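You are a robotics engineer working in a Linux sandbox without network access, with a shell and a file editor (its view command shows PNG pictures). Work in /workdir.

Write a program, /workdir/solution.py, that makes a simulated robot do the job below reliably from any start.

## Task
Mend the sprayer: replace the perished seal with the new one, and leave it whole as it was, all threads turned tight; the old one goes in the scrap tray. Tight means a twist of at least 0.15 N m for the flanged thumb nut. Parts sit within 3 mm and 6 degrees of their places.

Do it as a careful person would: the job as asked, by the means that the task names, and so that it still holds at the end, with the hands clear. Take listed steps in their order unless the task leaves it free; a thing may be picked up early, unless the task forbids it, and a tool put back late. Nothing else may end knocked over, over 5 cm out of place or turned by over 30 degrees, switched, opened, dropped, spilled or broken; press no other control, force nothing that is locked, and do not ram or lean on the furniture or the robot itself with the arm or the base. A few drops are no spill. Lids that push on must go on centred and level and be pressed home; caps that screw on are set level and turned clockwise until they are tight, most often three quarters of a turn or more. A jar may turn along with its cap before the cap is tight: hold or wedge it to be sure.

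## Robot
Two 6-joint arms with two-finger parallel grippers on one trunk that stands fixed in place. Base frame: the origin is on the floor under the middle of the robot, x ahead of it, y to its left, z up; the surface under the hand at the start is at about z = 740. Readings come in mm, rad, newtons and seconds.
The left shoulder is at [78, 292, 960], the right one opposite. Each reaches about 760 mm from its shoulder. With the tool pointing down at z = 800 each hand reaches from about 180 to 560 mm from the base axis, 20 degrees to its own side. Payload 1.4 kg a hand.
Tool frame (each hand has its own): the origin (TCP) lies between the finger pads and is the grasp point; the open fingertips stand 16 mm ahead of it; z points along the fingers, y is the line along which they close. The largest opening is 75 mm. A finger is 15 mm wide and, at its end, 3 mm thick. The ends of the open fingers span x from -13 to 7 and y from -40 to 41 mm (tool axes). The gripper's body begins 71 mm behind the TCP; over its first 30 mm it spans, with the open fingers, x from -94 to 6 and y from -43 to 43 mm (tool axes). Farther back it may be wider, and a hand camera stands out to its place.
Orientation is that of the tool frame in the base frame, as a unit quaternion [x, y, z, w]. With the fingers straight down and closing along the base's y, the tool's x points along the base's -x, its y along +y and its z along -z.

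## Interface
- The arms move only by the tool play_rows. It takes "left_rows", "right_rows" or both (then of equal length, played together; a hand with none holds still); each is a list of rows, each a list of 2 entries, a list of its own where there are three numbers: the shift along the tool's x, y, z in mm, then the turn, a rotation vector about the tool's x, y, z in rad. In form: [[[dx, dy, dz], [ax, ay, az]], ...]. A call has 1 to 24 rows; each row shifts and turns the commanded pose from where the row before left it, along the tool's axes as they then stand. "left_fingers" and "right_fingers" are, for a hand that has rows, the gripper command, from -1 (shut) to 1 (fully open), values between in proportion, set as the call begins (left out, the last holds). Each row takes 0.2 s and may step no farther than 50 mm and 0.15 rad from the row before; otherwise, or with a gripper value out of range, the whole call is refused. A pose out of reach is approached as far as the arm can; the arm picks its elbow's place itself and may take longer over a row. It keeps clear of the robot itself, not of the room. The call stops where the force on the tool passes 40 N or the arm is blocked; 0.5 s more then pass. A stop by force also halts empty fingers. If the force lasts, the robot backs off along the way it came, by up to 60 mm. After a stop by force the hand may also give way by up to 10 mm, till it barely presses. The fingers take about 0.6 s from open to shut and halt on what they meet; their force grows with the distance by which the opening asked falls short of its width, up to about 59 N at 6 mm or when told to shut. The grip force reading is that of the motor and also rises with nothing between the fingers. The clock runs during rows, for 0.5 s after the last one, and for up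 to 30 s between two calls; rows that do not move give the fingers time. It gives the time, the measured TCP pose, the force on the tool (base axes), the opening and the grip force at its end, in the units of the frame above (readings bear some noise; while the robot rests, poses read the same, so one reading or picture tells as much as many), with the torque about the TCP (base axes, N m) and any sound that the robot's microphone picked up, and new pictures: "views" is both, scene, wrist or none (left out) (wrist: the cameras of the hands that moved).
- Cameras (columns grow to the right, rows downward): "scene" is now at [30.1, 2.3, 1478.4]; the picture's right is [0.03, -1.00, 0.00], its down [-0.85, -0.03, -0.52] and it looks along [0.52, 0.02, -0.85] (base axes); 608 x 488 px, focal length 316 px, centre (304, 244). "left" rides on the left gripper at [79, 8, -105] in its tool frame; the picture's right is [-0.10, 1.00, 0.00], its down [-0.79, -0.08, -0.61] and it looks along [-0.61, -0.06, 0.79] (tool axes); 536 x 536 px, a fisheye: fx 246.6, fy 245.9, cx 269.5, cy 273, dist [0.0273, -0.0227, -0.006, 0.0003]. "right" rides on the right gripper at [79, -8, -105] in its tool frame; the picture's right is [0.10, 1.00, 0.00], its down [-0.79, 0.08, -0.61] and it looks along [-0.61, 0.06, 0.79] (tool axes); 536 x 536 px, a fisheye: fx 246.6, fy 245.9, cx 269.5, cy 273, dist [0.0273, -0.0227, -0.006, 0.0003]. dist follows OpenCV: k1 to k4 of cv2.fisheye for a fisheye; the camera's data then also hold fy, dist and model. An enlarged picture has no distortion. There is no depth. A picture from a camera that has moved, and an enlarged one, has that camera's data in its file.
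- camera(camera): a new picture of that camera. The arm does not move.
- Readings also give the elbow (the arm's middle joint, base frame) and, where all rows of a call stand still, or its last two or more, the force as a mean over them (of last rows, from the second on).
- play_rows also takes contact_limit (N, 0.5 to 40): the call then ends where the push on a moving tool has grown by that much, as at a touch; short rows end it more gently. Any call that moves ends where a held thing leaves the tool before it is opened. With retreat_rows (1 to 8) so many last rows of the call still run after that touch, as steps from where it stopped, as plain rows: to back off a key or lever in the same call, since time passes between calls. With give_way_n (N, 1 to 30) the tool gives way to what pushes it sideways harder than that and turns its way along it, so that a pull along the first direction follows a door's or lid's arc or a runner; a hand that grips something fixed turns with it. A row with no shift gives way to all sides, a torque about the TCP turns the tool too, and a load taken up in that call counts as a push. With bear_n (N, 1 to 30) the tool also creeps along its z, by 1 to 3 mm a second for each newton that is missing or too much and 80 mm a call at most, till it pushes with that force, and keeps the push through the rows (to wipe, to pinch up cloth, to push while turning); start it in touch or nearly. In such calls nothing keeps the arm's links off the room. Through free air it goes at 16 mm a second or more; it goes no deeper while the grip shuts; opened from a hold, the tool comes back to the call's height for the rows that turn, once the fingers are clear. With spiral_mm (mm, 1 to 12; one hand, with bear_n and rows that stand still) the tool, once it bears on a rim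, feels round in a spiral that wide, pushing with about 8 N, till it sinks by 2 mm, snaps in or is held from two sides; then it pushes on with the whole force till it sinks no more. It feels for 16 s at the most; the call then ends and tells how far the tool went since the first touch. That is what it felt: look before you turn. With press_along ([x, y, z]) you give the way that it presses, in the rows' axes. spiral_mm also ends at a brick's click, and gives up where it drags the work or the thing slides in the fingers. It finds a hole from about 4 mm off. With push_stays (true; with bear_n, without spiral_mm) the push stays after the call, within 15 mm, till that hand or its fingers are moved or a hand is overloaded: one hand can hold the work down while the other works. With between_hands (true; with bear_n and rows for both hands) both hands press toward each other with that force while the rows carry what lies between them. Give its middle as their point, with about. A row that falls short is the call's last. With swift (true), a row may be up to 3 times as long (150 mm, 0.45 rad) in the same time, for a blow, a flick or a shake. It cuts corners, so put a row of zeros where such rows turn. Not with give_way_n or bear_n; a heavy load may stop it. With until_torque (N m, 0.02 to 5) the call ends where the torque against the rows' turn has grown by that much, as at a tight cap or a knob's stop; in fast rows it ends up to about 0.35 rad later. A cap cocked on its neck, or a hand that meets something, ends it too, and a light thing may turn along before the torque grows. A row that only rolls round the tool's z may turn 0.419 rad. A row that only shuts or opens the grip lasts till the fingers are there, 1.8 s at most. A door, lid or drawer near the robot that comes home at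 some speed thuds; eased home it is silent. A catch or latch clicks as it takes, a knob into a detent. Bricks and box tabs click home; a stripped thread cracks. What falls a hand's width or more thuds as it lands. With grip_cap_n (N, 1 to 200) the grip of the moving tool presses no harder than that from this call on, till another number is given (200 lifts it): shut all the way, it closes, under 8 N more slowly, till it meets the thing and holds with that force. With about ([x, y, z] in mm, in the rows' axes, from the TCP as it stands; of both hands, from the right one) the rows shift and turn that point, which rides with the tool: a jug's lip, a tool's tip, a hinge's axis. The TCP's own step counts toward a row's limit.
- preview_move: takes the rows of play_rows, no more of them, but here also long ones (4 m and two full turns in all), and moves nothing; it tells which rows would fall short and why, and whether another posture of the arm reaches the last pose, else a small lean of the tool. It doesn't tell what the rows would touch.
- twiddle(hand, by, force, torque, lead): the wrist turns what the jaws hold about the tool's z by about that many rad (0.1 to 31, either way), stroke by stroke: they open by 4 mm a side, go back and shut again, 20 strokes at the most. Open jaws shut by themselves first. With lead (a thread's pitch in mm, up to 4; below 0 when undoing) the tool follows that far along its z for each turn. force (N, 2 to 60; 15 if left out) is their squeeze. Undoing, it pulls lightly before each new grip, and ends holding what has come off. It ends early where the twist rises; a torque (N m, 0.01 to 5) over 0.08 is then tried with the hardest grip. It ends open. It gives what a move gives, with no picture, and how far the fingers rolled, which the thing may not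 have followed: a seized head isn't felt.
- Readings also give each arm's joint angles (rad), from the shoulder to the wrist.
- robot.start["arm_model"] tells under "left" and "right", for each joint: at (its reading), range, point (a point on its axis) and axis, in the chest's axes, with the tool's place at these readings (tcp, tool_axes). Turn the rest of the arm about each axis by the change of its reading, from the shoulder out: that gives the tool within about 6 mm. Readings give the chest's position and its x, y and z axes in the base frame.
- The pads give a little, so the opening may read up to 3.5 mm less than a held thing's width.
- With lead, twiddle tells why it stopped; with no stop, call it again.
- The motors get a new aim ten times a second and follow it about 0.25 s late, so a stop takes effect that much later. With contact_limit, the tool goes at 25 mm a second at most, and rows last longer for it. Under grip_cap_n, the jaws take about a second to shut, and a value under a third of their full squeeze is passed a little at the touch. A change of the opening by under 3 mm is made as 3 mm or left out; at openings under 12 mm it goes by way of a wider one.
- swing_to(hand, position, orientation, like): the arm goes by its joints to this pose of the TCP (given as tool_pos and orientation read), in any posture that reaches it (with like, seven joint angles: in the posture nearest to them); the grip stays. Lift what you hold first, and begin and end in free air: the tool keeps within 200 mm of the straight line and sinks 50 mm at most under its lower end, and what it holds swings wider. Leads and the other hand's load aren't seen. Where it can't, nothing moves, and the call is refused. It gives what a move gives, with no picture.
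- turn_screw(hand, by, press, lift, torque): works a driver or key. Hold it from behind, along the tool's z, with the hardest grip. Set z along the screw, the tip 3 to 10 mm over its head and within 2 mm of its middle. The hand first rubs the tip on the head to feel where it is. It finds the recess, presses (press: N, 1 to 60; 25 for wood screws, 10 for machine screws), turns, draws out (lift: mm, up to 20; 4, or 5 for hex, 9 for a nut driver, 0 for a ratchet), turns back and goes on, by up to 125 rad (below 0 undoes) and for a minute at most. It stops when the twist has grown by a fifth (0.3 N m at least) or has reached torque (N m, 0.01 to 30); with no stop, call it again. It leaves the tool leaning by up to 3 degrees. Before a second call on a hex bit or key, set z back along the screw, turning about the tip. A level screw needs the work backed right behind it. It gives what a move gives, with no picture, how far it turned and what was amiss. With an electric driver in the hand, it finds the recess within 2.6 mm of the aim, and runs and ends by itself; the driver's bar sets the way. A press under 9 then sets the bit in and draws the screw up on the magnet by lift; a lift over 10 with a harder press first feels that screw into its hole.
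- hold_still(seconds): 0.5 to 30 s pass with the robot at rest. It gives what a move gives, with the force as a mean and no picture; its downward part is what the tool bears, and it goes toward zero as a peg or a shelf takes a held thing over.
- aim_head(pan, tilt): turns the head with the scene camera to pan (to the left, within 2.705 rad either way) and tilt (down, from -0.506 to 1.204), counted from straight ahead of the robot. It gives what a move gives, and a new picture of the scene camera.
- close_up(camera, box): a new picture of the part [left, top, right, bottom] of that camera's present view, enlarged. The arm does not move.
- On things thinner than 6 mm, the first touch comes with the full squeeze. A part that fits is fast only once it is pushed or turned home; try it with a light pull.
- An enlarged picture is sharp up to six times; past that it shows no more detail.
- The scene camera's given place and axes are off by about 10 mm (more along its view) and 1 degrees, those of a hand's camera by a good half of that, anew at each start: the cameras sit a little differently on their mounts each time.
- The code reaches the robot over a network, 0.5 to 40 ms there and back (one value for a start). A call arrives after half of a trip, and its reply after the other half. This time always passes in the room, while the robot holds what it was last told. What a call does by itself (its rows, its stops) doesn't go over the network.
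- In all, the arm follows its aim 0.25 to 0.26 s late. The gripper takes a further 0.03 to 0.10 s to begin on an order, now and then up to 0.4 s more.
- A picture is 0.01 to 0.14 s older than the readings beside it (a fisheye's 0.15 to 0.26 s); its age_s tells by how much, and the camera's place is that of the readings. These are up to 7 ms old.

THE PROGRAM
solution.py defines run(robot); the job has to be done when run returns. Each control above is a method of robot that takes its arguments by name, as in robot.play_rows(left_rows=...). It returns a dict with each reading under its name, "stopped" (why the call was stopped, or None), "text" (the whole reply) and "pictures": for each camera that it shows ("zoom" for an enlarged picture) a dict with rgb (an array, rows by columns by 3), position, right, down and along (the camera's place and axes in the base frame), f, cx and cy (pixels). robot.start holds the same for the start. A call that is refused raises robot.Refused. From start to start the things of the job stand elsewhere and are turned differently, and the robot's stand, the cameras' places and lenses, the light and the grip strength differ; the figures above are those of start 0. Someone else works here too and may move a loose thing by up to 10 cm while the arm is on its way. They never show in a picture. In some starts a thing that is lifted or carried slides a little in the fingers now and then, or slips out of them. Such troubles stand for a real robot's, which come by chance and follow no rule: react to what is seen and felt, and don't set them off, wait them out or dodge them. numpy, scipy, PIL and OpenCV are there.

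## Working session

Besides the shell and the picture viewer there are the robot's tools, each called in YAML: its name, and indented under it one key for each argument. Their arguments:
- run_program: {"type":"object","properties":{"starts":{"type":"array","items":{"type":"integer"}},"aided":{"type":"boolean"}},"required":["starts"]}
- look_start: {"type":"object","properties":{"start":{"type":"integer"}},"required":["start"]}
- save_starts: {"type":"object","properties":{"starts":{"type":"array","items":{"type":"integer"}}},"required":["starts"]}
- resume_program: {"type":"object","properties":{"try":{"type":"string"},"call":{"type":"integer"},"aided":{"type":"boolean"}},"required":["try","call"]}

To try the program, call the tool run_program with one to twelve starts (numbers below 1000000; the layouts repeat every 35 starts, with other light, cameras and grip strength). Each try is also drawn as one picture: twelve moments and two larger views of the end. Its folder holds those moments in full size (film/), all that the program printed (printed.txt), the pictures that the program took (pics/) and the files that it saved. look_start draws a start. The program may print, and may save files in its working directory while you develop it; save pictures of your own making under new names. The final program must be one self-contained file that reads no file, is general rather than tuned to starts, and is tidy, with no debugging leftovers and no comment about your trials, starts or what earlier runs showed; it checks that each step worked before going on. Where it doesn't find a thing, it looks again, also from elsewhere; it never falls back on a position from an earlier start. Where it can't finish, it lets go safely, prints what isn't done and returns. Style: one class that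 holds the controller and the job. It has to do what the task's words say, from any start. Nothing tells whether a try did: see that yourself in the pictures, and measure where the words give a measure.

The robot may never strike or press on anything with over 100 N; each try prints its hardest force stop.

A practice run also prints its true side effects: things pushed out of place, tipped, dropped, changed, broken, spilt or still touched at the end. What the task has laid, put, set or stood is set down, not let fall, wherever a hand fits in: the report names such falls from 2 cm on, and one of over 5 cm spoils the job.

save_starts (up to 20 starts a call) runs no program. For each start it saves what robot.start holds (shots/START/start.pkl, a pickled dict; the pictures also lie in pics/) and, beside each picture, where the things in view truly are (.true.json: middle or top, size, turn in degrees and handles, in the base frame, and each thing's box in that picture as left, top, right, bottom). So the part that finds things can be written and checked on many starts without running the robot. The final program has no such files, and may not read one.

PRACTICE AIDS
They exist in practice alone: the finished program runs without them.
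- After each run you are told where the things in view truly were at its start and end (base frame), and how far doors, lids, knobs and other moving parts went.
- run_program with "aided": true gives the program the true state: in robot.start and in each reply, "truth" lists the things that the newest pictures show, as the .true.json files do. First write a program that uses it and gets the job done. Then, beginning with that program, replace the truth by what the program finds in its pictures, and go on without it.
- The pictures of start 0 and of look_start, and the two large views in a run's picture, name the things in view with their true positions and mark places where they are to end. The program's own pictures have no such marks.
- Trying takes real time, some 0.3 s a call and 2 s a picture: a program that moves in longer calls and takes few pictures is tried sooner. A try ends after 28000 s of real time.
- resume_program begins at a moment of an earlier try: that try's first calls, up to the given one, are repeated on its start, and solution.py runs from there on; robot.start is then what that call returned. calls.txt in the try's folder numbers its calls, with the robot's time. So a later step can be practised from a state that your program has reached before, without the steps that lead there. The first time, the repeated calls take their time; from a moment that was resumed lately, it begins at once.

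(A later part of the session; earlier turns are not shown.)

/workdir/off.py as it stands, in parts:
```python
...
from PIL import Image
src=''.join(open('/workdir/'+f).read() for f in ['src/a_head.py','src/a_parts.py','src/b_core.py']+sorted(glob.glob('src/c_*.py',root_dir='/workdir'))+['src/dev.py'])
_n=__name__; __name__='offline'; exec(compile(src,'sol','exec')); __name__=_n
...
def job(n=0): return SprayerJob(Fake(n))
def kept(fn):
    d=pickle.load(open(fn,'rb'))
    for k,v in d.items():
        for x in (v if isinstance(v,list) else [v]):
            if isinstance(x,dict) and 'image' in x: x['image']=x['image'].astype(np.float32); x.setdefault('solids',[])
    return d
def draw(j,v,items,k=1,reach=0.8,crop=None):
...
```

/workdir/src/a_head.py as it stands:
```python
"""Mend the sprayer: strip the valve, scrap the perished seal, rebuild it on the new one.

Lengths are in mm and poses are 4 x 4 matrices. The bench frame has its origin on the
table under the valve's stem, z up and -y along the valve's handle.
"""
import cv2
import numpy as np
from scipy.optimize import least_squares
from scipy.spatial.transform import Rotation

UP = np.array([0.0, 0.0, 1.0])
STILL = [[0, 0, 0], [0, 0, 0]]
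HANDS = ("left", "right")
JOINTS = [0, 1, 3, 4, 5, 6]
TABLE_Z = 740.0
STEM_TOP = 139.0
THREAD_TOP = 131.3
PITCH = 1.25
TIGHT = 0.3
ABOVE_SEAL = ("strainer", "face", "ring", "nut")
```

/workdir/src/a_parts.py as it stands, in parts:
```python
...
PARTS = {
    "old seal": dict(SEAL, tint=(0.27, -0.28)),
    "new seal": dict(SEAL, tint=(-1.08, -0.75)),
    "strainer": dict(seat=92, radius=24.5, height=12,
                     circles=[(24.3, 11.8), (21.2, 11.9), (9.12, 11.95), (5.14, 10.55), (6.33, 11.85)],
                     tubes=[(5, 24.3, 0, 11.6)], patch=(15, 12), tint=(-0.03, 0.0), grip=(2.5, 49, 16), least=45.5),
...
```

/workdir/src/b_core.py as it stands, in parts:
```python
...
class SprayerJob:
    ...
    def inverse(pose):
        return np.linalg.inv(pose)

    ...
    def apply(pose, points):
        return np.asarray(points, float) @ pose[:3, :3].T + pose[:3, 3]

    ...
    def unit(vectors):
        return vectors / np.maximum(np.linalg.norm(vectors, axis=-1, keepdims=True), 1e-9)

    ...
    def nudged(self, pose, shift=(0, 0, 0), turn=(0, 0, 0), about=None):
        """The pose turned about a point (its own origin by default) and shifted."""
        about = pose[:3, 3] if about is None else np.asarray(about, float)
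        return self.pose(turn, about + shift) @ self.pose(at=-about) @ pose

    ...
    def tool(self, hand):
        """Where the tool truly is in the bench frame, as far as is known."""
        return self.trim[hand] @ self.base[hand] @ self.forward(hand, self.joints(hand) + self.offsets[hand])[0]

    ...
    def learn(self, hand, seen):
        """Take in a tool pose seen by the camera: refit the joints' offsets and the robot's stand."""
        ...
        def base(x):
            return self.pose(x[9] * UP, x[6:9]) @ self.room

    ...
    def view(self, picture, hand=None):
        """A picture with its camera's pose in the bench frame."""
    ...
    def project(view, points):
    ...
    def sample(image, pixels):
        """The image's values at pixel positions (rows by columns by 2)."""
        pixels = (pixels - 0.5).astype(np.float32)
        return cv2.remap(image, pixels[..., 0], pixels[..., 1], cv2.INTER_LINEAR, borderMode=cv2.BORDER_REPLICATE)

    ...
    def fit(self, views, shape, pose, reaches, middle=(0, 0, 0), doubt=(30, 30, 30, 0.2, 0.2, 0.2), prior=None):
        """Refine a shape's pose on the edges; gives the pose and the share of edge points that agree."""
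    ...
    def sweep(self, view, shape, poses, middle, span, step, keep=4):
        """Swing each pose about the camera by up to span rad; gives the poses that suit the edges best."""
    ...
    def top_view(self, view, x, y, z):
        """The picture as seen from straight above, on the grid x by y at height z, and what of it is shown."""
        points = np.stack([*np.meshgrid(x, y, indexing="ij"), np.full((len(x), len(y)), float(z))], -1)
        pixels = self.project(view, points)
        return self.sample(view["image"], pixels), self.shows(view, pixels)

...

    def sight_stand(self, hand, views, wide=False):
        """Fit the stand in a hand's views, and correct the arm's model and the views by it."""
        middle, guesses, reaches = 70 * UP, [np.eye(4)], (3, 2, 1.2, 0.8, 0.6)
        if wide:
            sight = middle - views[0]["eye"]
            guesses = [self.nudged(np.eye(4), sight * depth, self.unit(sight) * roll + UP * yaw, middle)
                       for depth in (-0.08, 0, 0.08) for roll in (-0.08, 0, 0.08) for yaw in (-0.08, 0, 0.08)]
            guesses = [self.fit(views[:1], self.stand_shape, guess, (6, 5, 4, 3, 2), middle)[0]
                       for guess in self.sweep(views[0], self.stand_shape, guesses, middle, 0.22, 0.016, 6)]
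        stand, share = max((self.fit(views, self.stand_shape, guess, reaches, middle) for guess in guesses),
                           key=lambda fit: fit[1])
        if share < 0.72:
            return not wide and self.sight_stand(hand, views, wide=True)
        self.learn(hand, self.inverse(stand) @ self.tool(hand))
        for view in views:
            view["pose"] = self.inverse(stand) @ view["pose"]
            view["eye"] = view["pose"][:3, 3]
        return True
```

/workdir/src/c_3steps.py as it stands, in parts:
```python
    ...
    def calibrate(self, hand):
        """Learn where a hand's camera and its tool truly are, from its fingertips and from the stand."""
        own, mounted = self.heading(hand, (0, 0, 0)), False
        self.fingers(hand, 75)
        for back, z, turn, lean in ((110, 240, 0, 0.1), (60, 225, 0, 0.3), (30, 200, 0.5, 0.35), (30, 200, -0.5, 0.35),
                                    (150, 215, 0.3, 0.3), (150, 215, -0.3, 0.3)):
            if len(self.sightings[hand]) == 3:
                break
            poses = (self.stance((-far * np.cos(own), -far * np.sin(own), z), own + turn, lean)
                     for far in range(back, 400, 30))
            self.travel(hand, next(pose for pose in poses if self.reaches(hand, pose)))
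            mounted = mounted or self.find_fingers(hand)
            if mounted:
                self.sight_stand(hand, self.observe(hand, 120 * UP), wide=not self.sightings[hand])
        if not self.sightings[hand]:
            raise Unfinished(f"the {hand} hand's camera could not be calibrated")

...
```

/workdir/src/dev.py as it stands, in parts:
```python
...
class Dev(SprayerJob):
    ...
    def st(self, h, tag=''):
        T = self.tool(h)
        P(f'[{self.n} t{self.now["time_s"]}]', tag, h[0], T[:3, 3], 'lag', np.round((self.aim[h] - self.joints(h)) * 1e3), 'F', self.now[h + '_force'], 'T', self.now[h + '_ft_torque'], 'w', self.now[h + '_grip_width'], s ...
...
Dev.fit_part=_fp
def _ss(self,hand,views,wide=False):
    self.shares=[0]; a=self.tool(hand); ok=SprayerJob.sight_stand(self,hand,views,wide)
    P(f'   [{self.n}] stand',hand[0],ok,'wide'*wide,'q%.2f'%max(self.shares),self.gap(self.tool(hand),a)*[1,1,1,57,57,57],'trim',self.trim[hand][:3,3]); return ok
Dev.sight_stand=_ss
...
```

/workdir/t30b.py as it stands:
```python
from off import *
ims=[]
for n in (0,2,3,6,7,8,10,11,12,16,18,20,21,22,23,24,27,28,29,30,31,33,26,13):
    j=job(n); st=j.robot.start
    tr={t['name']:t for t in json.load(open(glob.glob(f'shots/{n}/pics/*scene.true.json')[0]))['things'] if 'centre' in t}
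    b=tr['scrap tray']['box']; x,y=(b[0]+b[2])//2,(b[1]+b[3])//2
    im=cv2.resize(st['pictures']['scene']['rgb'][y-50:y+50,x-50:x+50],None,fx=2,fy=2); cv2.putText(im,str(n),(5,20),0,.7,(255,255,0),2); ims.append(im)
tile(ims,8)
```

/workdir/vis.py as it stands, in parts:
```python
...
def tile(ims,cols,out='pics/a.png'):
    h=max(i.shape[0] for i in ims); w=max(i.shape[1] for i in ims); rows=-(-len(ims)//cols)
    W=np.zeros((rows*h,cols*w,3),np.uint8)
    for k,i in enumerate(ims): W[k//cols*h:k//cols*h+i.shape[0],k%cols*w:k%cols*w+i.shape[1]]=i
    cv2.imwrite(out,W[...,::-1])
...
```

View /workdir/pics/a.png

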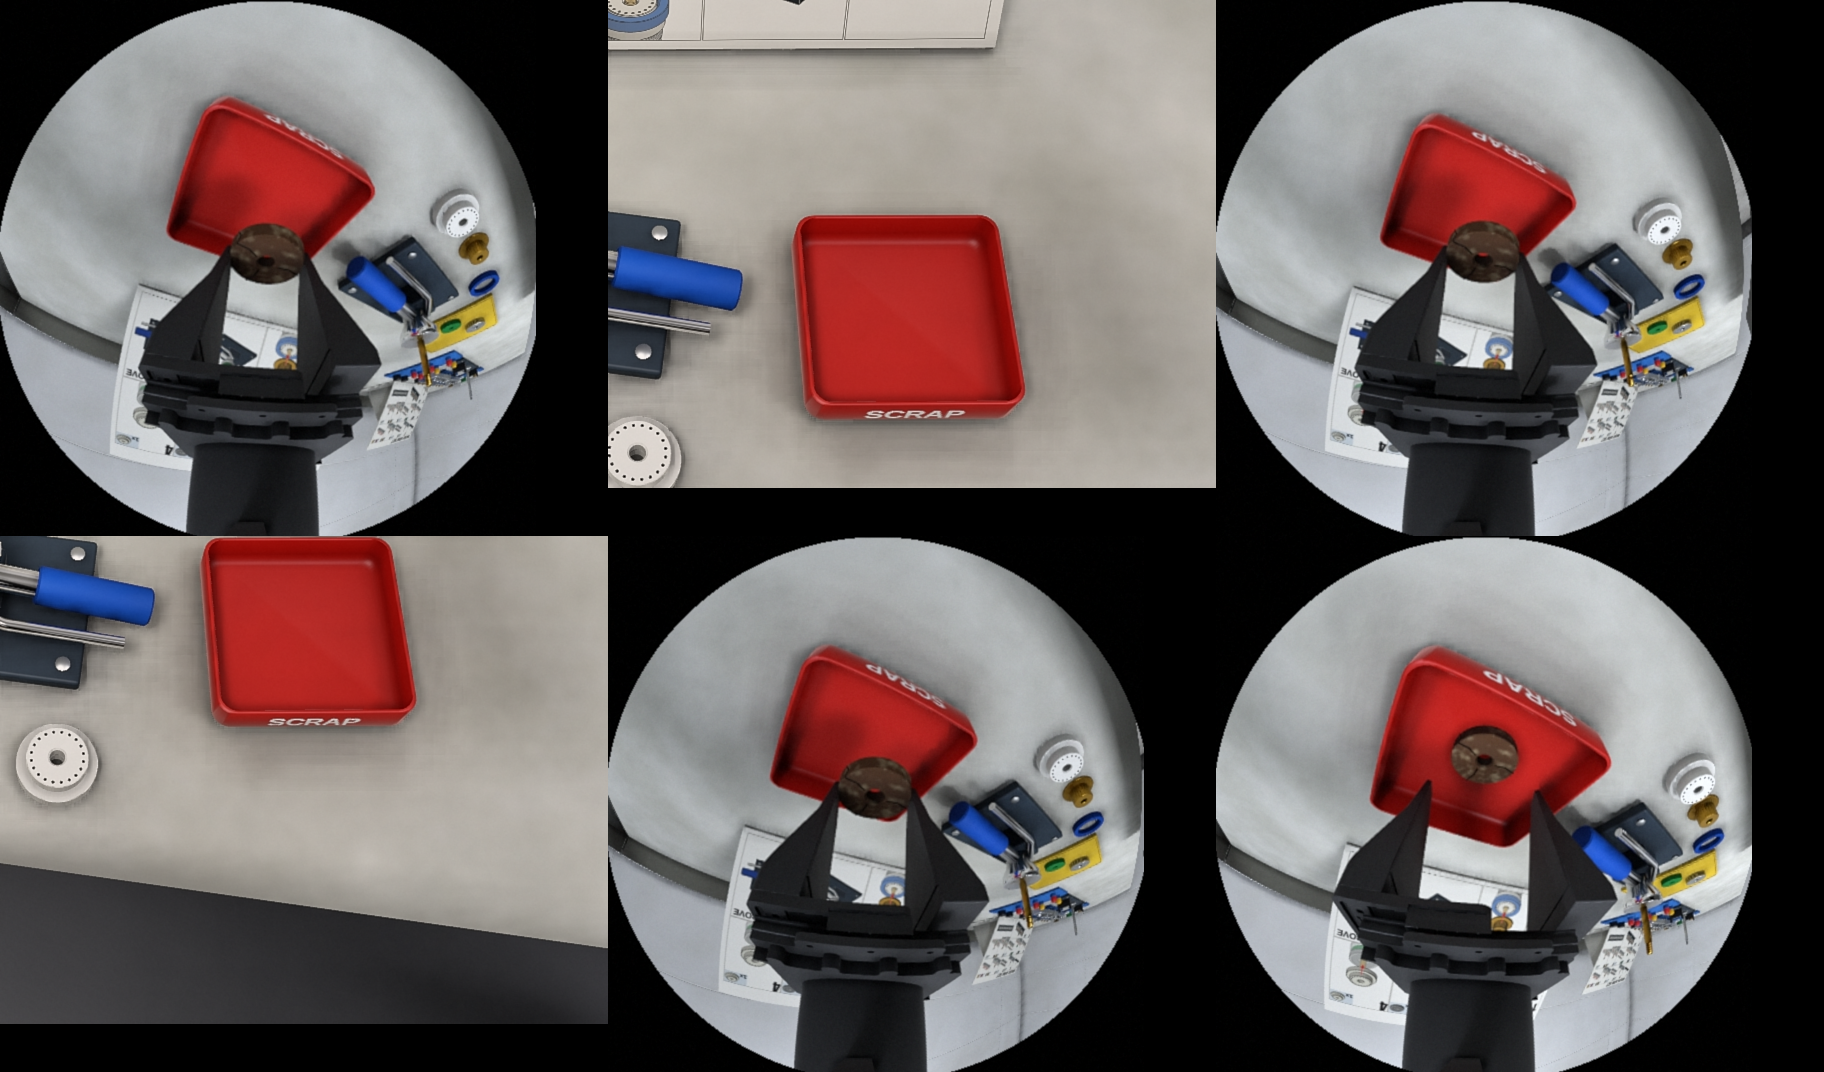

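```bash
cd /workdir && sed -i "s/    b=tr.*/    j.room=j.base['left']; x,y=j.project(j.view(st['pictures']['scene']),np.array(tr['scrap tray']['centre'])-740*UP).astype(int)/" t30b.py && python3 t30b.py
```

```text
(no output)
```

View /workdir/pics/a.png

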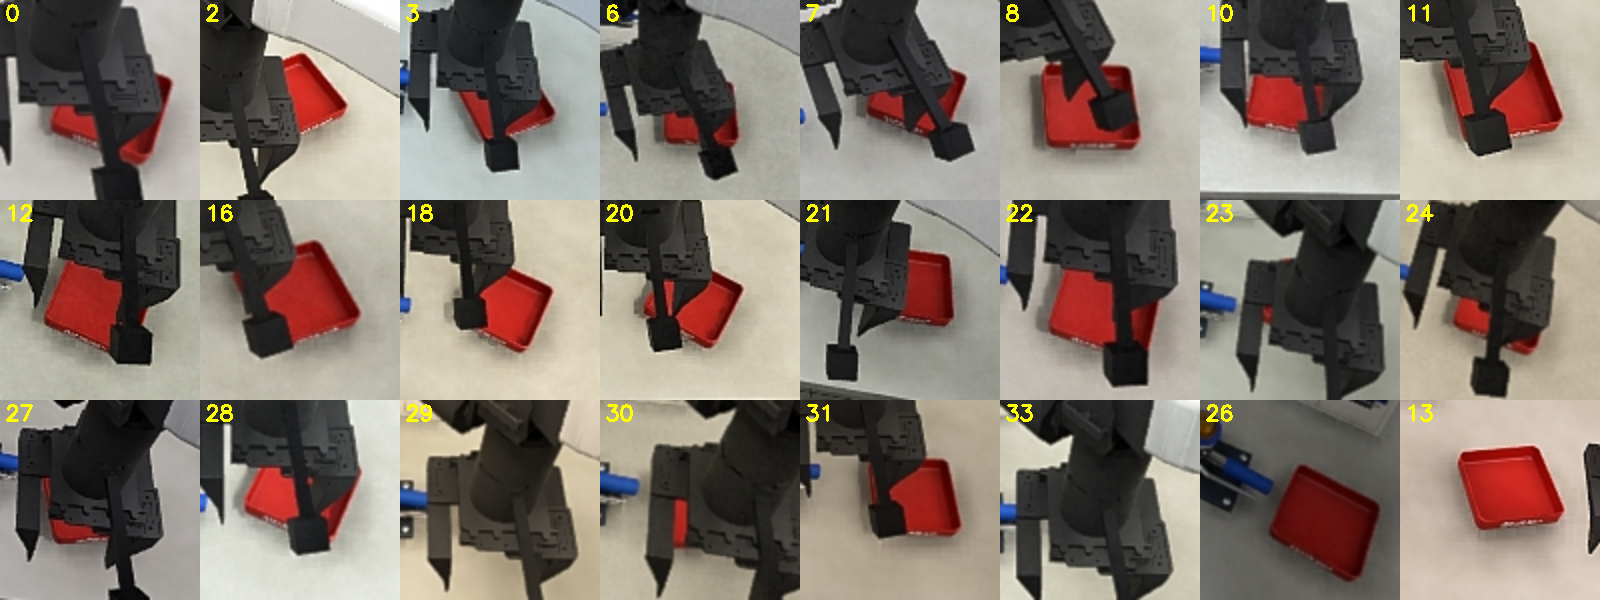

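```bash
cd /workdir && cat > t31.py <<'EOF'
from off import *
for n in range(35):
    j=job(n); st=j.robot.start; j.room=j.base['left']; out=[]
    for cam in ('scene','left','right'):
        v=j.view(st['pictures'][cam],cam if cam!='scene' else None)
        im,sh=j.top_view(v,np.arange(230,560,5.),np.arange(-300,300,5.),0)
        c=np.log(im[sh]+6); t=c[:,[0,2]]-c[:,[1]]
        br=c.mean(1); ok=(br>np.percentile(br,50))&(np.abs(t).max(1)<0.45)
        out.append(f'{np.median(t[ok],0)} {np.exp(np.median(br[ok])):.0f}')
    print(n,' | '.join(out))
EOF
python3 t31.py
```

```text
0 [ 0.01 -0.03] 198 | [-0.   -0.02] 222 | [ 0.07 -0.05] 224
1 [-0.   -0.11] 166 | [ 0.02 -0.11] 167 | [ 0.04 -0.12] 198
2 [ 0.03 -0.1 ] 193 | [ 0.02 -0.08] 222 | [ 0.   -0.05] 256
3 [-0.05 -0.01] 191 | [ 0.03 -0.06] 183 | [ 0.03 -0.06] 194
4 [-0.02 -0.04] 187 | [-0.01 -0.03] 208 | [ 0.01 -0.06] 194
5 [-0.   -0.08] 170 | [ 0.03 -0.08] 213 | [ 0.04 -0.09] 185
6 [ 0.   -0.06] 164 | [ 0.   -0.06] 170 | [-0.04 -0.05] 222
7 [ 0.   -0.03] 178 | [ 0.02 -0.04] 230 | [ 0.02 -0.05] 215
8 [ 0.01 -0.07] 177 | [ 0.04 -0.09] 213 | [ 0.02 -0.08] 201
9 [ 0.06 -0.15] 170 | [ 0.03 -0.12] 197 | [ 0.07 -0.13] 158
10 [-0.   -0.04] 184 | [ 0.01 -0.01] 206 | [ 0.03 -0.04] 209
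11 [ 0.02 -0.1 ] 204 | [ 0.01 -0.07] 188 | [-0.02 -0.07] 207
12 [-0.   -0.09] 171 | [ 0.06 -0.12] 163 | [ 0.02 -0.1 ] 177
13 [ 0.07 -0.07] 201 | [ 0.01 -0.06] 203 | [-0.01 -0.06] 244
14 [ 0.03 -0.05] 157 | [-0.04 -0.03] 194 | [-0.02 -0.  ] 170
15 [-0.07 -0.04] 152 | [ 0.01 -0.09] 151 | [ 0.03 -0.06] 141
16 [ 0.02 -0.09] 184 | [ 0.02 -0.08] 204 | [ 0.02 -0.09] 207
17 [ 0.01 -0.09] 153 | [ 0.02 -0.09] 172 | [ 0.03 -0.13] 170
18 [ 0.04 -0.12] 187 | [ 0.  -0.1] 169 | [ 0.01 -0.09] 186
19 [ 0.04 -0.08] 192 | [-0.02 -0.05] 201 | [ 0.   -0.07] 176
20 [ 0.03 -0.12] 186 | [ 0.07 -0.13] 203 | [ 0.03 -0.12] 215
21 [-0.   -0.06] 148 | [-0.02 -0.08] 182 | [ 0.01 -0.08] 188
22 [ 0.03 -0.05] 182 | [ 0.03 -0.06] 183 | [ 0.04 -0.06] 211
23 [-0.02 -0.08] 154 | [ 0.   -0.09] 174 | [ 0.02 -0.09] 191
24 [ 0.06 -0.13] 176 | [ 0.04 -0.1 ] 193 | [ 0.03 -0.1 ] 176
25 [ 0.07 -0.1 ] 161 | [ 0.04 -0.12] 171 | [ 0.02 -0.09] 193
26 [ 0.01 -0.06] 102 | [-0.   -0.04] 165 | [-0.01 -0.06] 152
27 [ 0.03 -0.03] 148 | [-0.04  0.  ] 208 | [-0.   -0.02] 170
28 [-0.01 -0.04] 224 | [-0. -0.] 261 | [-0.   -0.04] 219
29 [ 0.08 -0.17] 174 | [ 0.01 -0.14] 203 | [ 0.08 -0.14] 182
30 [ 0.05 -0.14] 153 | [ 0.05 -0.12] 184 | [-0.02 -0.08] 209
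31 [ 0.07 -0.13] 157 | [ 0.08 -0.13] 175 | [ 0.05 -0.11] 171
32 [ 0.02 -0.12] 147 | [ 0.02 -0.13] 155 | [ 0.05 -0.14] 158
33 [ 0.01 -0.1 ] 184 | [ 0.02 -0.08] 171 | [ 0.01 -0.08] 175
34 [ 0.04 -0.08] 160 | [-0.01 -0.05] 194 | [ 0.01 -0.06] 196
```

```bash
cd /workdir && cat > t32.py <<'EOF'
from off import *
j=job(14); ims=[]
for n in sys.argv[2:]:
    d=kept(f'{sys.argv[1]}/k/{n}_obs.pkl'); j.stack=d['stack']; vs=d['views']
    if d['held']:
        name,p=d['held']; pose=d['tool']@p
        for v in vs: v['solids'].append((j.inverse(v['pose'])@pose,[(-1,o+1,b-1,t+1) for _,o,b,t in PARTS[name]['tubes']],()))
    T,q=j.fit(vs,j.stand_shape,np.eye(4),(3,2,1.2,.8,.6),70*UP)
    print(n,d['stack'],round(q,2),[round(j.fit([v],j.stand_shape,T,(.6,),70*UP,(.01,)*3+(1e-4,)*3)[1],2) for v in vs])
    ims+=[draw(j,vs[0],[(j.stand_shape,T)],2,.6,(120,60,420,330)),draw(j,vs[1],[(j.stand_shape,T)],1,.6)]
tile(ims,4)
EOF
python3 t32.py runs/020_start14 0413 0463 0477 0570
```

```text
0413 ['new seal', 'strainer'] 0.76 [0.83, 0.67]
0463 ['new seal', 'strainer', 'face', 'ring'] 0.76 [0.78, 0.75]
0477 ['new seal', 'strainer', 'face', 'ring'] 0.76 [0.79, 0.73]
0570 ['new seal', 'strainer', 'face', 'ring', 'nut'] 0.76 [0.8, 0.71]
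```

View /workdir/pics/a.png

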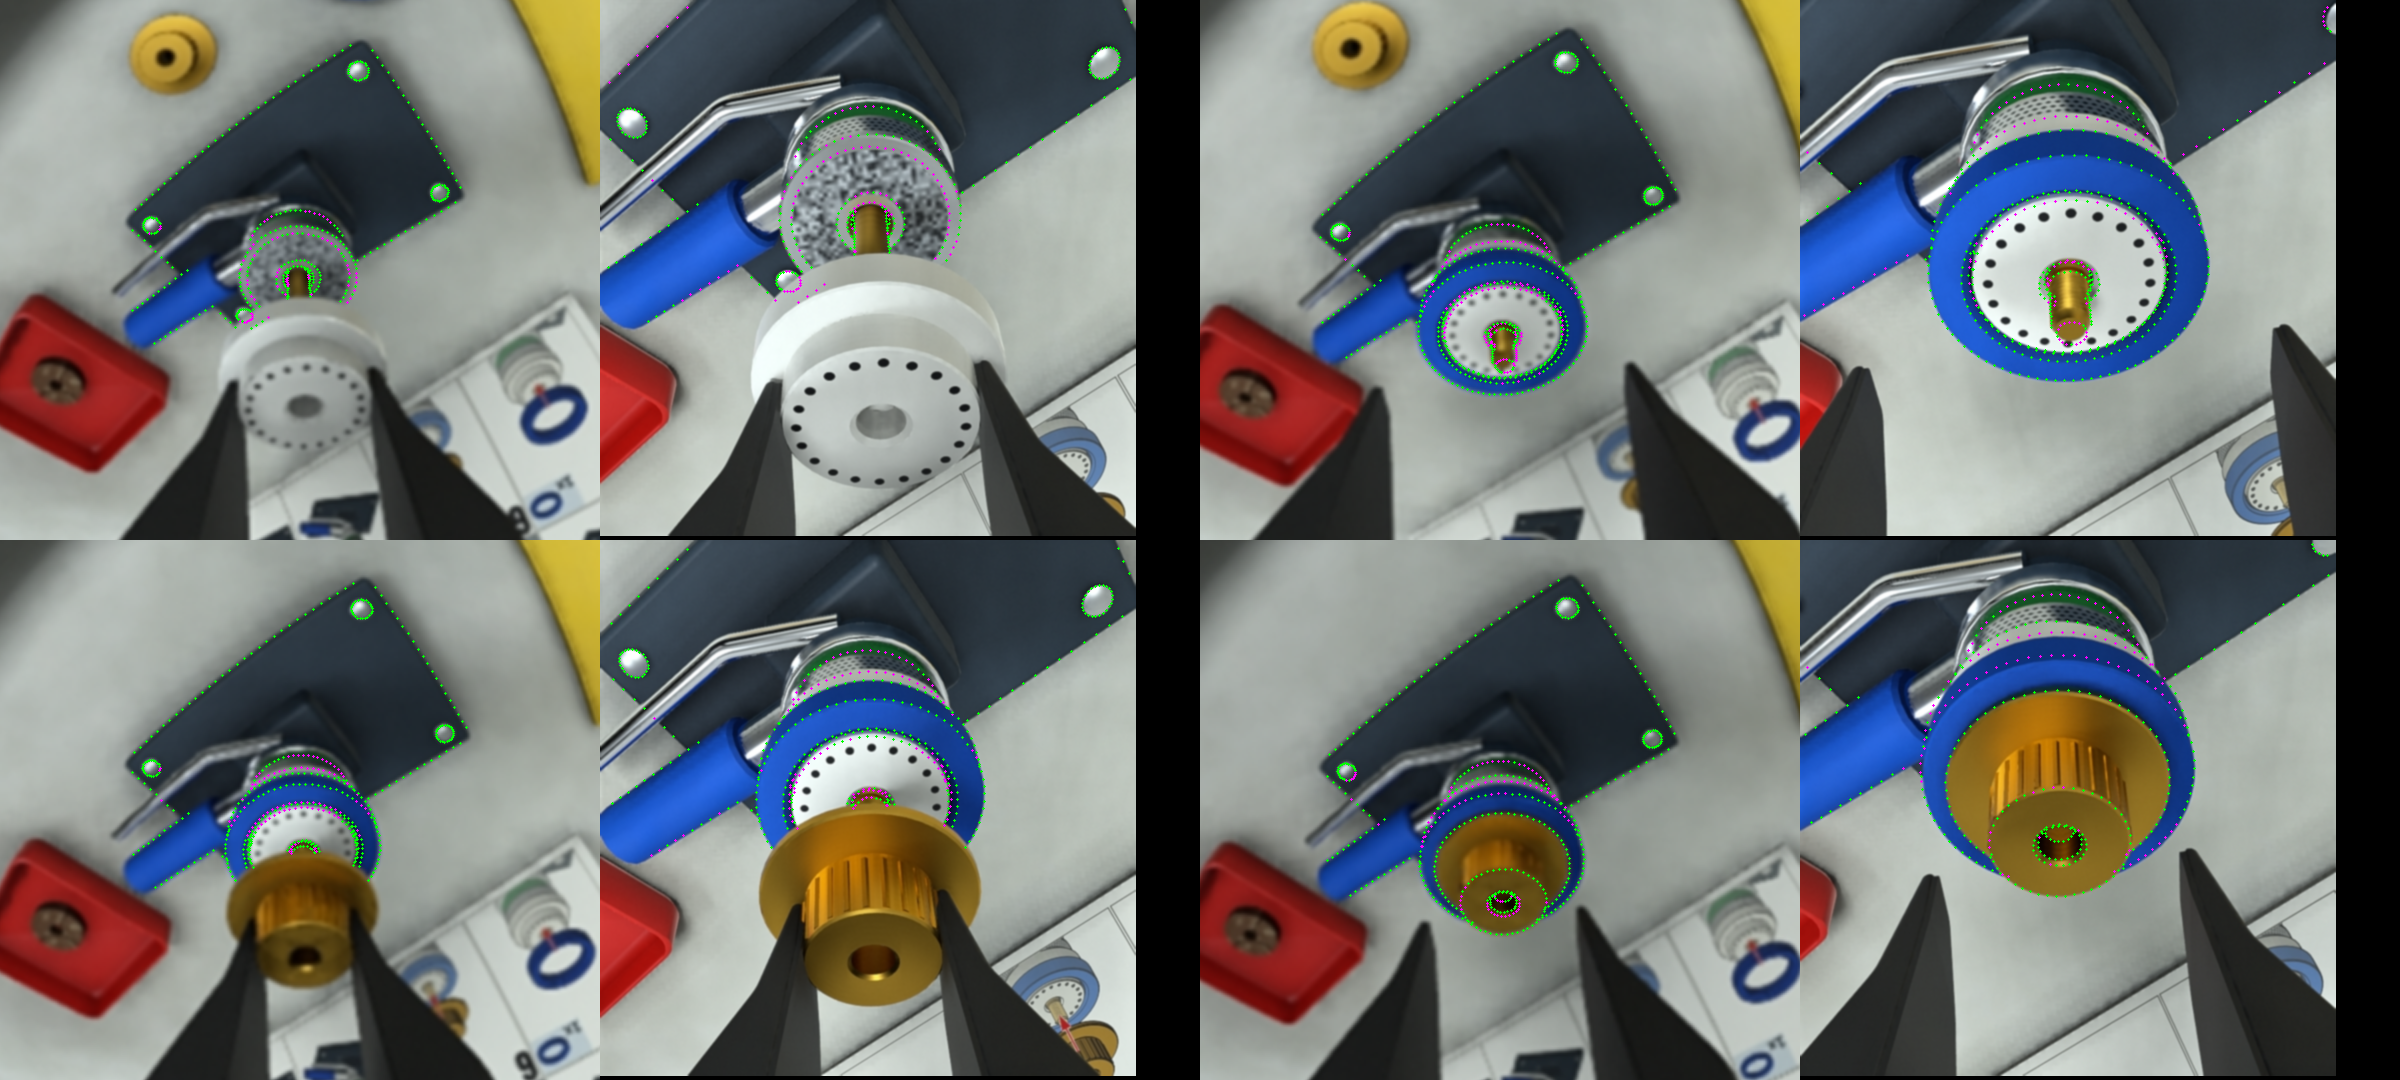

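```bash
cd /workdir && cat > t33.py <<'EOF'
from off import *
j=job(14); rng=np.random.default_rng(0)
for n in ('0155','0187','0213','0240','0331','0374','0413','0419','0447','0463','0477','0482','0570'):
    d=kept(f'runs/020_start14/k/{n}_obs.pkl'); j.stack=d['stack']; vs=d['views']
    if d['held']:
        name,p=d['held']; pose=d['tool']@p
        for v in vs: v['solids'].append((j.inverse(v['pose'])@pose,[(-1,o+1,b-1,t+1) for _,o,b,t in PARTS[name]['tubes']],()))
    T0,q0=j.fit(vs,j.stand_shape,np.eye(4),(3,2,1.2,.8,.6),70*UP); out=[]
    for k in range(8):
        G=j.nudged(T0,rng.normal(0,4,3),rng.normal(0,.015,3),130*UP)
        T,q=j.fit(vs,j.stand_shape,G,(3,2,1.2,.8,.6),70*UP)
        out.append((round(q,2),round(float(np.linalg.norm(j.apply(T,135*UP)-j.apply(T0,135*UP))),1)))
    print(n,len(j.stack),round(q0,2),sorted(out,reverse=True))
EOF
python3 t33.py
```

```text
0155 4 0.76 [(0.77, 0.4), (0.76, 0.0), (0.76, 0.0), (0.47, 3.2), (0.35, 10.5), (0.35, 6.2), (0.34, 3.6), (0.33, 7.2)]
0187 3 0.84 [(0.54, 4.8), (0.5, 5.3), (0.38, 7.6), (0.36, 6.8), (0.34, 8.7), (0.28, 11.0), (0.27, 8.6), (0.25, 8.6)]
0213 2 0.79 [(0.55, 3.4), (0.53, 6.5), (0.51, 8.6), (0.51, 4.6), (0.5, 11.1), (0.48, 10.0), (0.46, 4.8), (0.44, 5.7)]
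0240 1 0.86 [(0.86, 0.1), (0.86, 0.1), (0.86, 0.0), (0.86, 0.0), (0.62, 4.0), (0.6, 2.8), (0.4, 4.8), (0.24, 10.7)]
0331 0 0.89 [(0.89, 0.0), (0.64, 1.0), (0.53, 3.7), (0.41, 3.4), (0.41, 3.1), (0.38, 9.6), (0.36, 10.7), (0.33, 2.7)]
0374 1 0.89 [(0.89, 0.0), (0.6, 4.8), (0.56, 2.2), (0.51, 8.4), (0.44, 8.5), (0.32, 11.5), (0.31, 9.5), (0.28, 12.1)]
0413 2 0.76 [(0.71, 1.0), (0.65, 4.5), (0.64, 4.6), (0.63, 4.6), (0.52, 7.8), (0.47, 7.8), (0.44, 7.3), (0.34, 8.5)]
0419 2 0.8 [(0.8, 0.0), (0.68, 5.2), (0.51, 6.2), (0.49, 5.9), (0.4, 9.8), (0.39, 7.6), (0.39, 5.1), (0.38, 5.3)]
0447 3 0.86 [(0.68, 0.2), (0.66, 5.0), (0.51, 4.9), (0.5, 8.8), (0.36, 4.1), (0.35, 9.0), (0.29, 10.9), (0.28, 7.0)]
0463 4 0.76 [(0.76, 0.0), (0.76, 0.0), (0.6, 4.6), (0.36, 8.8), (0.34, 4.3), (0.33, 4.3), (0.32, 6.8), (0.3, 5.0)]
0477 4 0.76 [(0.76, 0.0), (0.72, 1.1), (0.59, 3.0), (0.54, 3.7), (0.53, 5.9), (0.41, 4.5), (0.37, 9.6), (0.34, 10.6)]
0482 4 0.77 [(0.77, 0.0), (0.77, 0.0), (0.77, 0.0), (0.77, 0.0), (0.77, 0.0), (0.77, 0.0), (0.43, 8.8), (0.38, 4.1)]
0570 5 0.76 [(0.76, 0.0), (0.76, 0.0), (0.76, 0.0), (0.69, 0.3), (0.47, 4.2), (0.36, 8.1), (0.33, 10.8), (0.3, 6.4)]
```

```bash
cd /workdir && python3 - <<'EOF'
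s=open('src/b_core.py').read()
old=s[s.index("    def sight_stand(self"):]
new='''    def fit_stand(self, views):
        """The stand's pose in a hand's views, sought ever more widely, and the share of edges that agree."""
        middle, here, fine = 70 * UP, np.eye(4), (3, 2, 1.2, 0.8, 0.6)
        best = self.fit(views, self.stand_shape, here, fine, middle)
        sight = middle - views[0]["eye"]
        for size, span in ((0.025, 0.06), (0.08, 0.22)):
            if best[1] > 0.75:
                break
            guesses = [self.nudged(here, sight * depth, self.unit(sight) * roll + UP * yaw, middle)
                       for depth in (-size, 0, size) for roll in (-size, 0, size) for yaw in (-size, 0, size)]
            for guess in self.sweep(views[0], self.stand_shape, guesses, middle, span, span / 14, 6):
                guess = self.fit(views[:1], self.stand_shape, guess, np.array([6, 5, 4, 3, 2]) * (0.3 + 9 * size), middle)[0]
                best = max(best, self.fit(views, self.stand_shape, guess, fine, middle), key=lambda fit: fit[1])
        return best

    def sight_stand(self, hand, views):
        """Correct the arm's model and a hand's views by the stand in them; tells whether it was seen."""
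        stand, share = self.fit_stand(views)
        if share < 0.62:
            return False
        self.learn(hand, self.inverse(stand) @ self.tool(hand))
        for view in views:
            view["pose"] = self.inverse(stand) @ view["pose"]
            view["eye"] = view["pose"][:3, 3]
        return True
'''
s=s.replace(old,new); open('src/b_core.py','w').write(s)
s=open('src/c_3steps.py').read()
s=s.replace(', wide=not self.sightings[hand])',')'); open('src/c_3steps.py','w').write(s)
s=open('src/dev.py').read()
s=s.replace("def _ss(self,hand,views,wide=False):","def _ss(self,hand,views):").replace("SprayerJob.sight_stand(self,hand,views,wide)","SprayerJob.sight_stand(self,hand,views)").replace("ok,'wide'*wide,","ok,'n%d'%(len(self.shares)-1),")
open('src/dev.py','w').write(s)
EOF
cat > t33.py <<'EOF'
from off import *
j=job(14); rng=np.random.default_rng(0)
for n in ('0155','0187','0213','0240','0331','0374','0413','0419','0447','0463','0477','0482','0570'):
    d=kept(f'runs/020_start14/k/{n}_obs.pkl'); j.stack=d['stack']; vs=d['views']
    if d['held']:
        name,p=d['held']; pose=d['tool']@p
        for v in vs: v['solids'].append((j.inverse(v['pose'])@pose,[(-1,o+1,b-1,t+1) for _,o,b,t in PARTS[name]['tubes']],()))
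    T0,q0=j.fit_stand(vs); out=[]; t=time.process_time()
    for k in range(6):
        G=j.nudged(np.eye(4),rng.normal(0,4,3),rng.normal(0,.015,3),130*UP)
        ws=[dict(v,pose=G@v['pose'],eye=(G@v['pose'])[:3,3]) for v in vs]
        T,q=j.fit_stand(ws)
        out.append((round(q,2),round(float(np.linalg.norm(j.apply(T,135*UP)-j.apply(G@T0,135*UP))),1)))
    print(n,len(j.stack),round(q0,2),sorted(out,reverse=True),'%.1fs'%((time.process_time()-t)/6),flush=True)
EOF
python3 t33.py
```

```text
0155 4 0.76 [(0.79, 0.7), (0.77, 0.1), (0.77, 0.1), (0.77, 0.1), (0.77, 0.0), (0.77, 0.0)] 5.4s
0187 3 0.84 [(0.85, 0.0), (0.85, 0.0), (0.84, 0.0), (0.84, 0.0), (0.84, 0.0), (0.84, 0.0)] 3.8s
0213 2 0.79 [(0.79, 0.0), (0.79, 0.0), (0.79, 0.0), (0.79, 0.0), (0.79, 0.0), (0.78, 0.0)] 3.6s
0240 1 0.86 [(0.87, 0.0), (0.87, 0.0), (0.87, 0.0), (0.86, 0.0), (0.86, 0.0), (0.86, 0.0)] 3.6s
0331 0 0.89 [(0.9, 0.3), (0.9, 0.0), (0.89, 0.2), (0.89, 0.1), (0.89, 0.0), (0.84, 2.1)] 0.6s
0374 1 0.89 [(0.89, 0.1), (0.89, 0.1), (0.89, 0.1), (0.89, 0.1), (0.89, 0.0), (0.89, 0.0)] 2.5s
0413 2 0.76 [(0.77, 0.1), (0.77, 0.0), (0.77, 0.0), (0.77, 0.0), (0.76, 0.0), (0.76, 0.0)] 5.1s
0419 2 0.8 [(0.81, 0.0), (0.81, 0.0), (0.81, 0.0), (0.81, 0.0), (0.81, 0.0), (0.8, 0.0)] 5.8s
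0447 3 0.86 [(0.87, 0.0), (0.87, 0.0), (0.87, 0.0), (0.87, 0.0), (0.86, 0.0), (0.86, 0.0)] 4.8s
0463 4 0.76 [(0.76, 0.0), (0.76, 0.0), (0.76, 0.0), (0.76, 0.0), (0.76, 0.0), (0.76, 0.0)] 6.1s
0477 4 0.76 [(0.77, 0.0), (0.76, 0.0), (0.76, 0.0), (0.76, 0.0), (0.76, 0.0), (0.76, 0.0)] 5.3s
0482 4 0.77 [(0.78, 0.0), (0.78, 0.0), (0.78, 0.0), (0.78, 0.0), (0.78, 0.0), (0.77, 0.0)] 7.6s
0570 5 0.76 [(0.76, 0.0), (0.76, 0.0), (0.76, 0.0), (0.76, 0.0), (0.76, 0.0), (0.76, 0.0)] 3.6s
```

```bash
cd /workdir; grep -n "def fit_stand\|def sight_stand\|def spot_tray\|tray_shape\|wide" src/*.py; cat t24.py | head -60
```

```text
src/b_core.py:550:    def fit_stand(self, views):
src/b_core.py:551:        """The stand's pose in a hand's views, sought ever more widely, and the share of edges that agree."""
src/b_core.py:565:    def sight_stand(self, hand, views):
src/c_1find.py:40:    def spot_tray(self, view, centre, span):
from off import *
j=job(14); items=pickle.load(open('items.pkl','rb'))
for it in items: it[2]['image']=it[2]['image'].astype(np.float32)
INIT={'valve':[(24.5,82),(3.1,139),(4.3,124)],
'old seal':[(22.5,9.5),(22.5,.5),(5,8.8),(6.2,10)],
'strainer':[(24.5,11.5),(24.5,.5),(21.3,12),(9.0,12),(5.2,10.8),(6.4,12)],
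'face':[(26.5,9.5),(26.5,.5),(20,19.5),(20,10),(5,18.8),(6.2,20)],
'ring':[(29,9.1),(29,.5),(20.6,8.5),(20.6,1),(22.3,10)],
'nut':[(23.5,2.4),(14,19.4),(4.17,19.3),(23.5,.4),(5.1,20)]}
ims=[]
for name,C in INIT.items():
    C=np.array(C,float); C0=C.copy(); its=[list(i) for i in items if i[0]==name]; nv=len(its); nc=len(C)
    for reach in (.8,.6,.5,.4,.3,.3):
        A=[];b=[];w=[];ID=[]
        for k,(n,on,v,T,mid) in enumerate(its):
            tubes=PARTS[name]['tubes']+([(-1,4.8,0,139-PARTS[name]['seat'])] if on else [])
            shapes=[(c,lambda eye,c=c:j.visible([j.circle(*C[c])],eye,tubes)) for c in range(nc)]
            if PARTS[name]['walls']: shapes.append((-1,lambda eye:j.visible([e for r,a,bb in PARTS[name]['walls'] for e in j.rod(a*UP,bb*UP,r,eye,2.)],eye,tubes)))
            for c,sh in shapes:
                m=j.match(v,sh,T,reach)
                if m is None: continue
                p,s,o,tr,sp=m; J=np.zeros((len(p),6*nv+2*nc)); J[:,6*k:6*k+3]=s; J[:,6*k+3:6*k+6]=np.cross(p-j.apply(T,mid),s)
                if c>=0:
                    loc=j.apply(j.inverse(T),p)*[1,1,0]; J[:,6*nv+2*c]=(s*(j.unit(loc)@T[:3,:3].T)).sum(1); J[:,6*nv+2*c+1]=s@T[:3,2]
                A.append(J);b.append(o);w.append(tr);ID.append(np.full(len(p),c))
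        A,b,w,ID=map(np.concatenate,(A,b,w,ID)); sd=np.r_[np.tile([30,30,30,.01,.01,.001],nv),np.tile([.5,.5],nc)]; sd[6*nv]=1e-3; sd[6*nv+1]=.3
        x0=np.r_[np.concatenate([np.r_[0,0,0,j.gap(np.eye(4),it[3])[3:]] for it in its]),(C0-C).ravel()]; x=np.zeros(len(sd))
        for _ in range(8):
            ww=w/(1+((b-A@x)/.6)**2)**2; x=np.linalg.solve(A.T@(A*ww[:,None])+np.diag(1/sd**2),A.T@(ww*b)+x0/sd**2)
        for k,it in enumerate(its): it[3]=j.nudged(it[3],x[6*k:6*k+3],x[6*k+3:6*k+6],j.apply(it[3],it[4]))
        C+=x[6*nv:].reshape(-1,2)
    r=b-A@x
    print(name,[(round(c[0],2),round(c[1],2),'q%.2f'%np.mean((abs(r[ID==i])<.8)*(w[ID==i]>.2))) for i,c in enumerate(C.tolist())])
    print('   ',[np.round(it[3][:3,3],1).tolist() for it in its if it[1] or name=='valve'],[np.round(np.degrees(it[3][:2,2]),1).tolist() for it in its])
    n,on,v,T,mid=its[-1]; ims.append(draw(j,v,[(lambda eye:j.visible([j.circle(*c) for c in C],eye,PARTS[name]['tubes']),T)],2,.4,(110,100,430,500) if name=='valve' else (110,100,430,430)))
tile(ims,3)
```

```bash
cd /workdir && grep "fit strainer\|fit nut" runs/020_start14/dbg.txt | sed 's/array//g; s/guess \[[^]]*\]//' | cut -c1-140; cat > t34.py <<'EOF'
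from off import *
j=job(14); ims=[]
for n in ('0213','0220','0235','0365','0378','0399','0468','0482'):
    d=kept(f'runs/020_start14/k/{n}_obs.pkl'); v=d['views'][1]
    ims.append(np.clip(v['image'],0,255).astype(np.uint8)[60:470,60:470])
tile(ims,4)
EOF
python3 t34.py
```

```text
   [213] fit strainer q0.88 (([ 2.72, -0.9 , 90.22]), ([0.03, 0.02]))  true [0.0, 0.0, 92.0] tilt 0 yaw -90.0
   [220] fit strainer q0.97 (([  2.51,  -0.4 , 154.79]), ([0.18, 0.13]))  true [1.0, 0.0, 155.0] tilt 0 yaw -90.0
   [235] fit strainer q0.93 (([-46.23, 270.53,   5.5 ]), ([ 0.24, -0.18]))  true [-45.0, 270.0, 8.0] tilt 0 yaw 18.0
   [365] fit strainer q0.91 (([-45.14, 269.66,   4.62]), ([0.4 , 0.28]))  true [-45.0, 270.0, 8.0] tilt 0 yaw 18.0
   [371] fit strainer q0.96 (([-42.63, 270.79,  27.57]), ([-0.05,  0.26]))  true [-43.0, 271.0, 30.0] tilt 0 yaw 19.0
   [374] fit strainer q0.94 (([ -1.4 ,   0.16, 160.53]), ([ 0.12, -0.17]))  true [-3.0, 2.0, 161.0] tilt 0 yaw -29.0
   [378] fit strainer q0.96 (([  0.01,   0.64, 143.8 ]), ([-0.03, -0.12]))  true [-3.0, 2.0, 145.0] tilt 0 yaw -29.0
   [399] fit strainer q0.89 (([ 2.71, -1.28, 90.67]), ([0.25, 0.09]))  true [0.0, 0.0, 92.0] tilt 0 yaw -29.0
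   [468] fit nut q0.93 (([-110.86,   -1.1 ,   -4.31]), ([ 0.44, -0.12]))  true [-108.0, 2.0, 0.0] tilt 0 yaw 161.0
   [474] fit nut q0.90 (([-110.6 ,   -2.38,   19.14]), ([0.11, 0.  ]))  true [-109.0, 2.0, 22.0] tilt 0 yaw 162.0
   [477] fit nut q0.90 (([ -2.88,   1.36, 161.11]), ([ 1.87, -0.93]))  true [-2.0, 0.0, 162.0] tilt 1 yaw -136.0
   [482] fit nut q0.87 (([  2.04,  -1.57, 142.94]), ([-1.12,  1.01]))  true [2.0, -1.0, 145.0] tilt 2 yaw -136.0
   [570] fit nut q0.87 (([ -2.29,  -0.77, 123.87]), ([0.24, 0.08]))  true [0.0, 0.0, 124.0] tilt 0 yaw -79.0
```

View /workdir/pics/a.png

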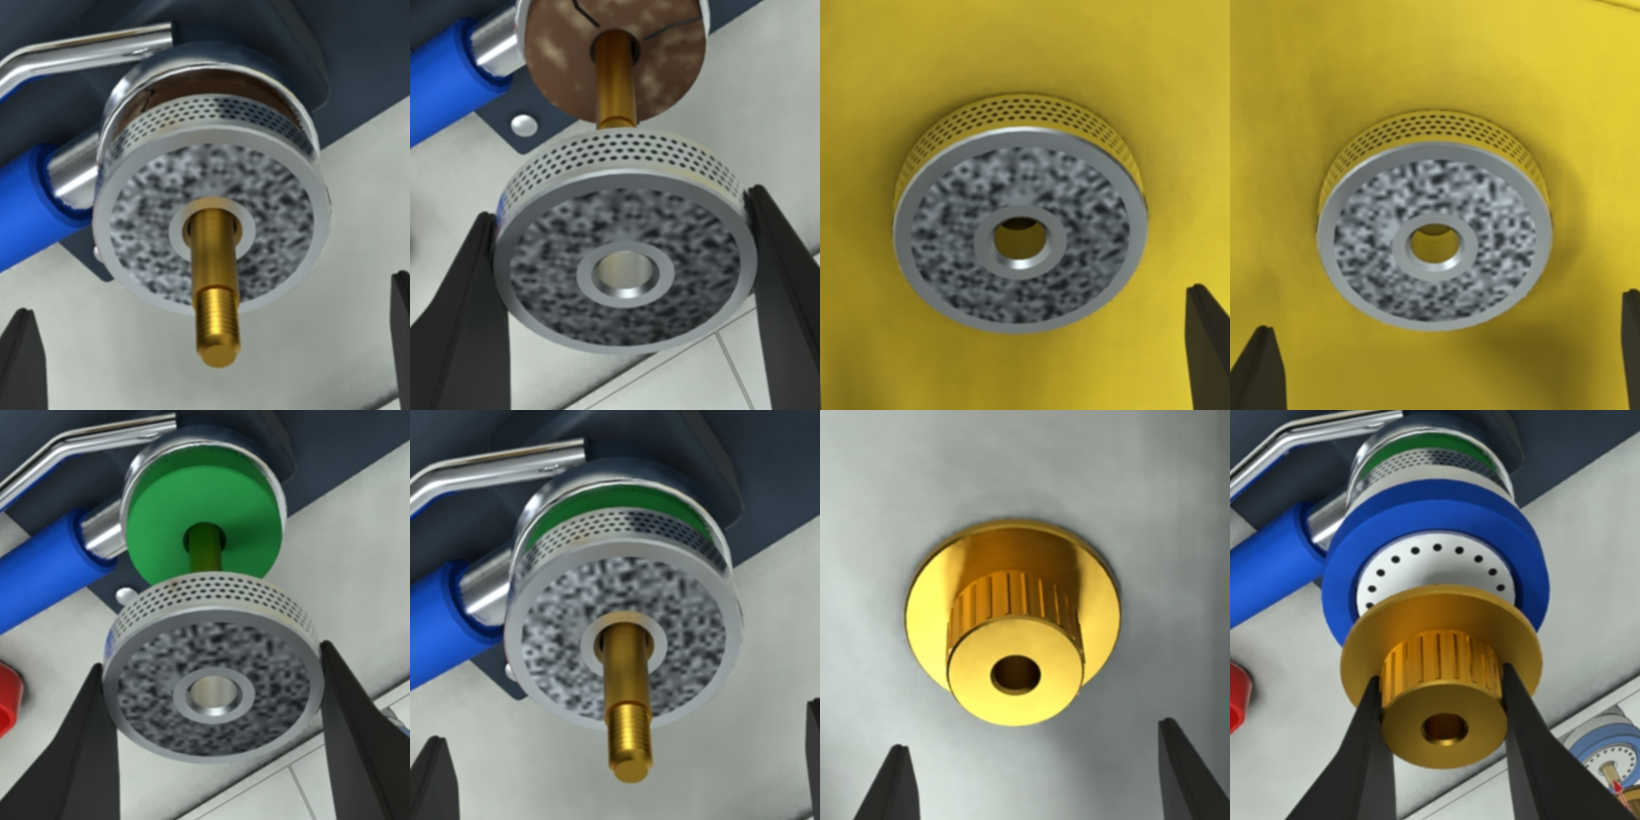

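```bash
cd /workdir && cat > t35.py <<'EOF'
from off import *
j=job(14); ims=[]
for run,n,name,z in (('020','0213','strainer',12),('020','0399','strainer',12),('020','0570','nut',20),('020','0570','nut',2.4),('021','0026','nut',2.4)):
    d=kept(f'runs/{run}_start14/k/{n}_obs.pkl'); vs=d['views']
    j.stack=[s for s in d['stack'] if s!=name]
    for v in vs: v['solids'].append((j.inverse(v['pose']),[(-1,o+1,b-1+PARTS[name]['seat'],t+1+PARTS[name]['seat']) for _,o,b,t in PARTS[name]['tubes']],()))
    T,q=j.fit_stand(vs); v=vs[1]
    j.stack=d['stack'] if name in d['stack'] else d['stack']+[name]
    T2,q2=j.fit_stand([dict(v,solids=v['solids'][:1]) for v in vs])
    print(n,q,q2,j.apply(T,110*UP),j.apply(T2,110*UP))
    e=j.apply(j.inverse(T),v['eye']); a0=np.arctan2(e[1],e[0])
    r=np.arange(2,32,.08)[:,None]; a=a0+np.linspace(-np.pi,np.pi,720)[None]
    Pn=np.stack([r*np.cos(a),r*np.sin(a),PARTS[name]['seat']+z+0*r*a],-1)
    im=np.clip(j.sample(v['image'],j.project(v,j.apply(T,Pn))),0,255).astype(np.uint8)
    for k in range(2,32): 
        y=int((k-2)/.08); im[y,::12]=(255,0,0)
        if k%2==0: cv2.putText(im,str(k),(0,y+4),0,.4,(255,0,255),1)
    ims.append(im)
tile(ims,2)
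EOF
python3 t35.py
```

```text
0213 0.8502415458937198 0.7850356294536817 [  1.18   0.13 110.26] [  1.16   0.12 110.12]
0399 0.7990762124711316 0.7511792452830188 [  0.16   0.81 110.36] [  1.15  -0.27 110.35]
0570 0.7980952380952381 0.7584994138335287 [ -1.36  -1.25 109.41] [ -2.25  -0.87 109.77]
0570 0.7980952380952381 0.7584994138335287 [ -1.36  -1.25 109.41] [ -2.25  -0.87 109.77]
0026 0.8657587548638133 0.8717026378896883 [ -0.33   0.12 110.35] [ -0.4    0.16 110.54]
```

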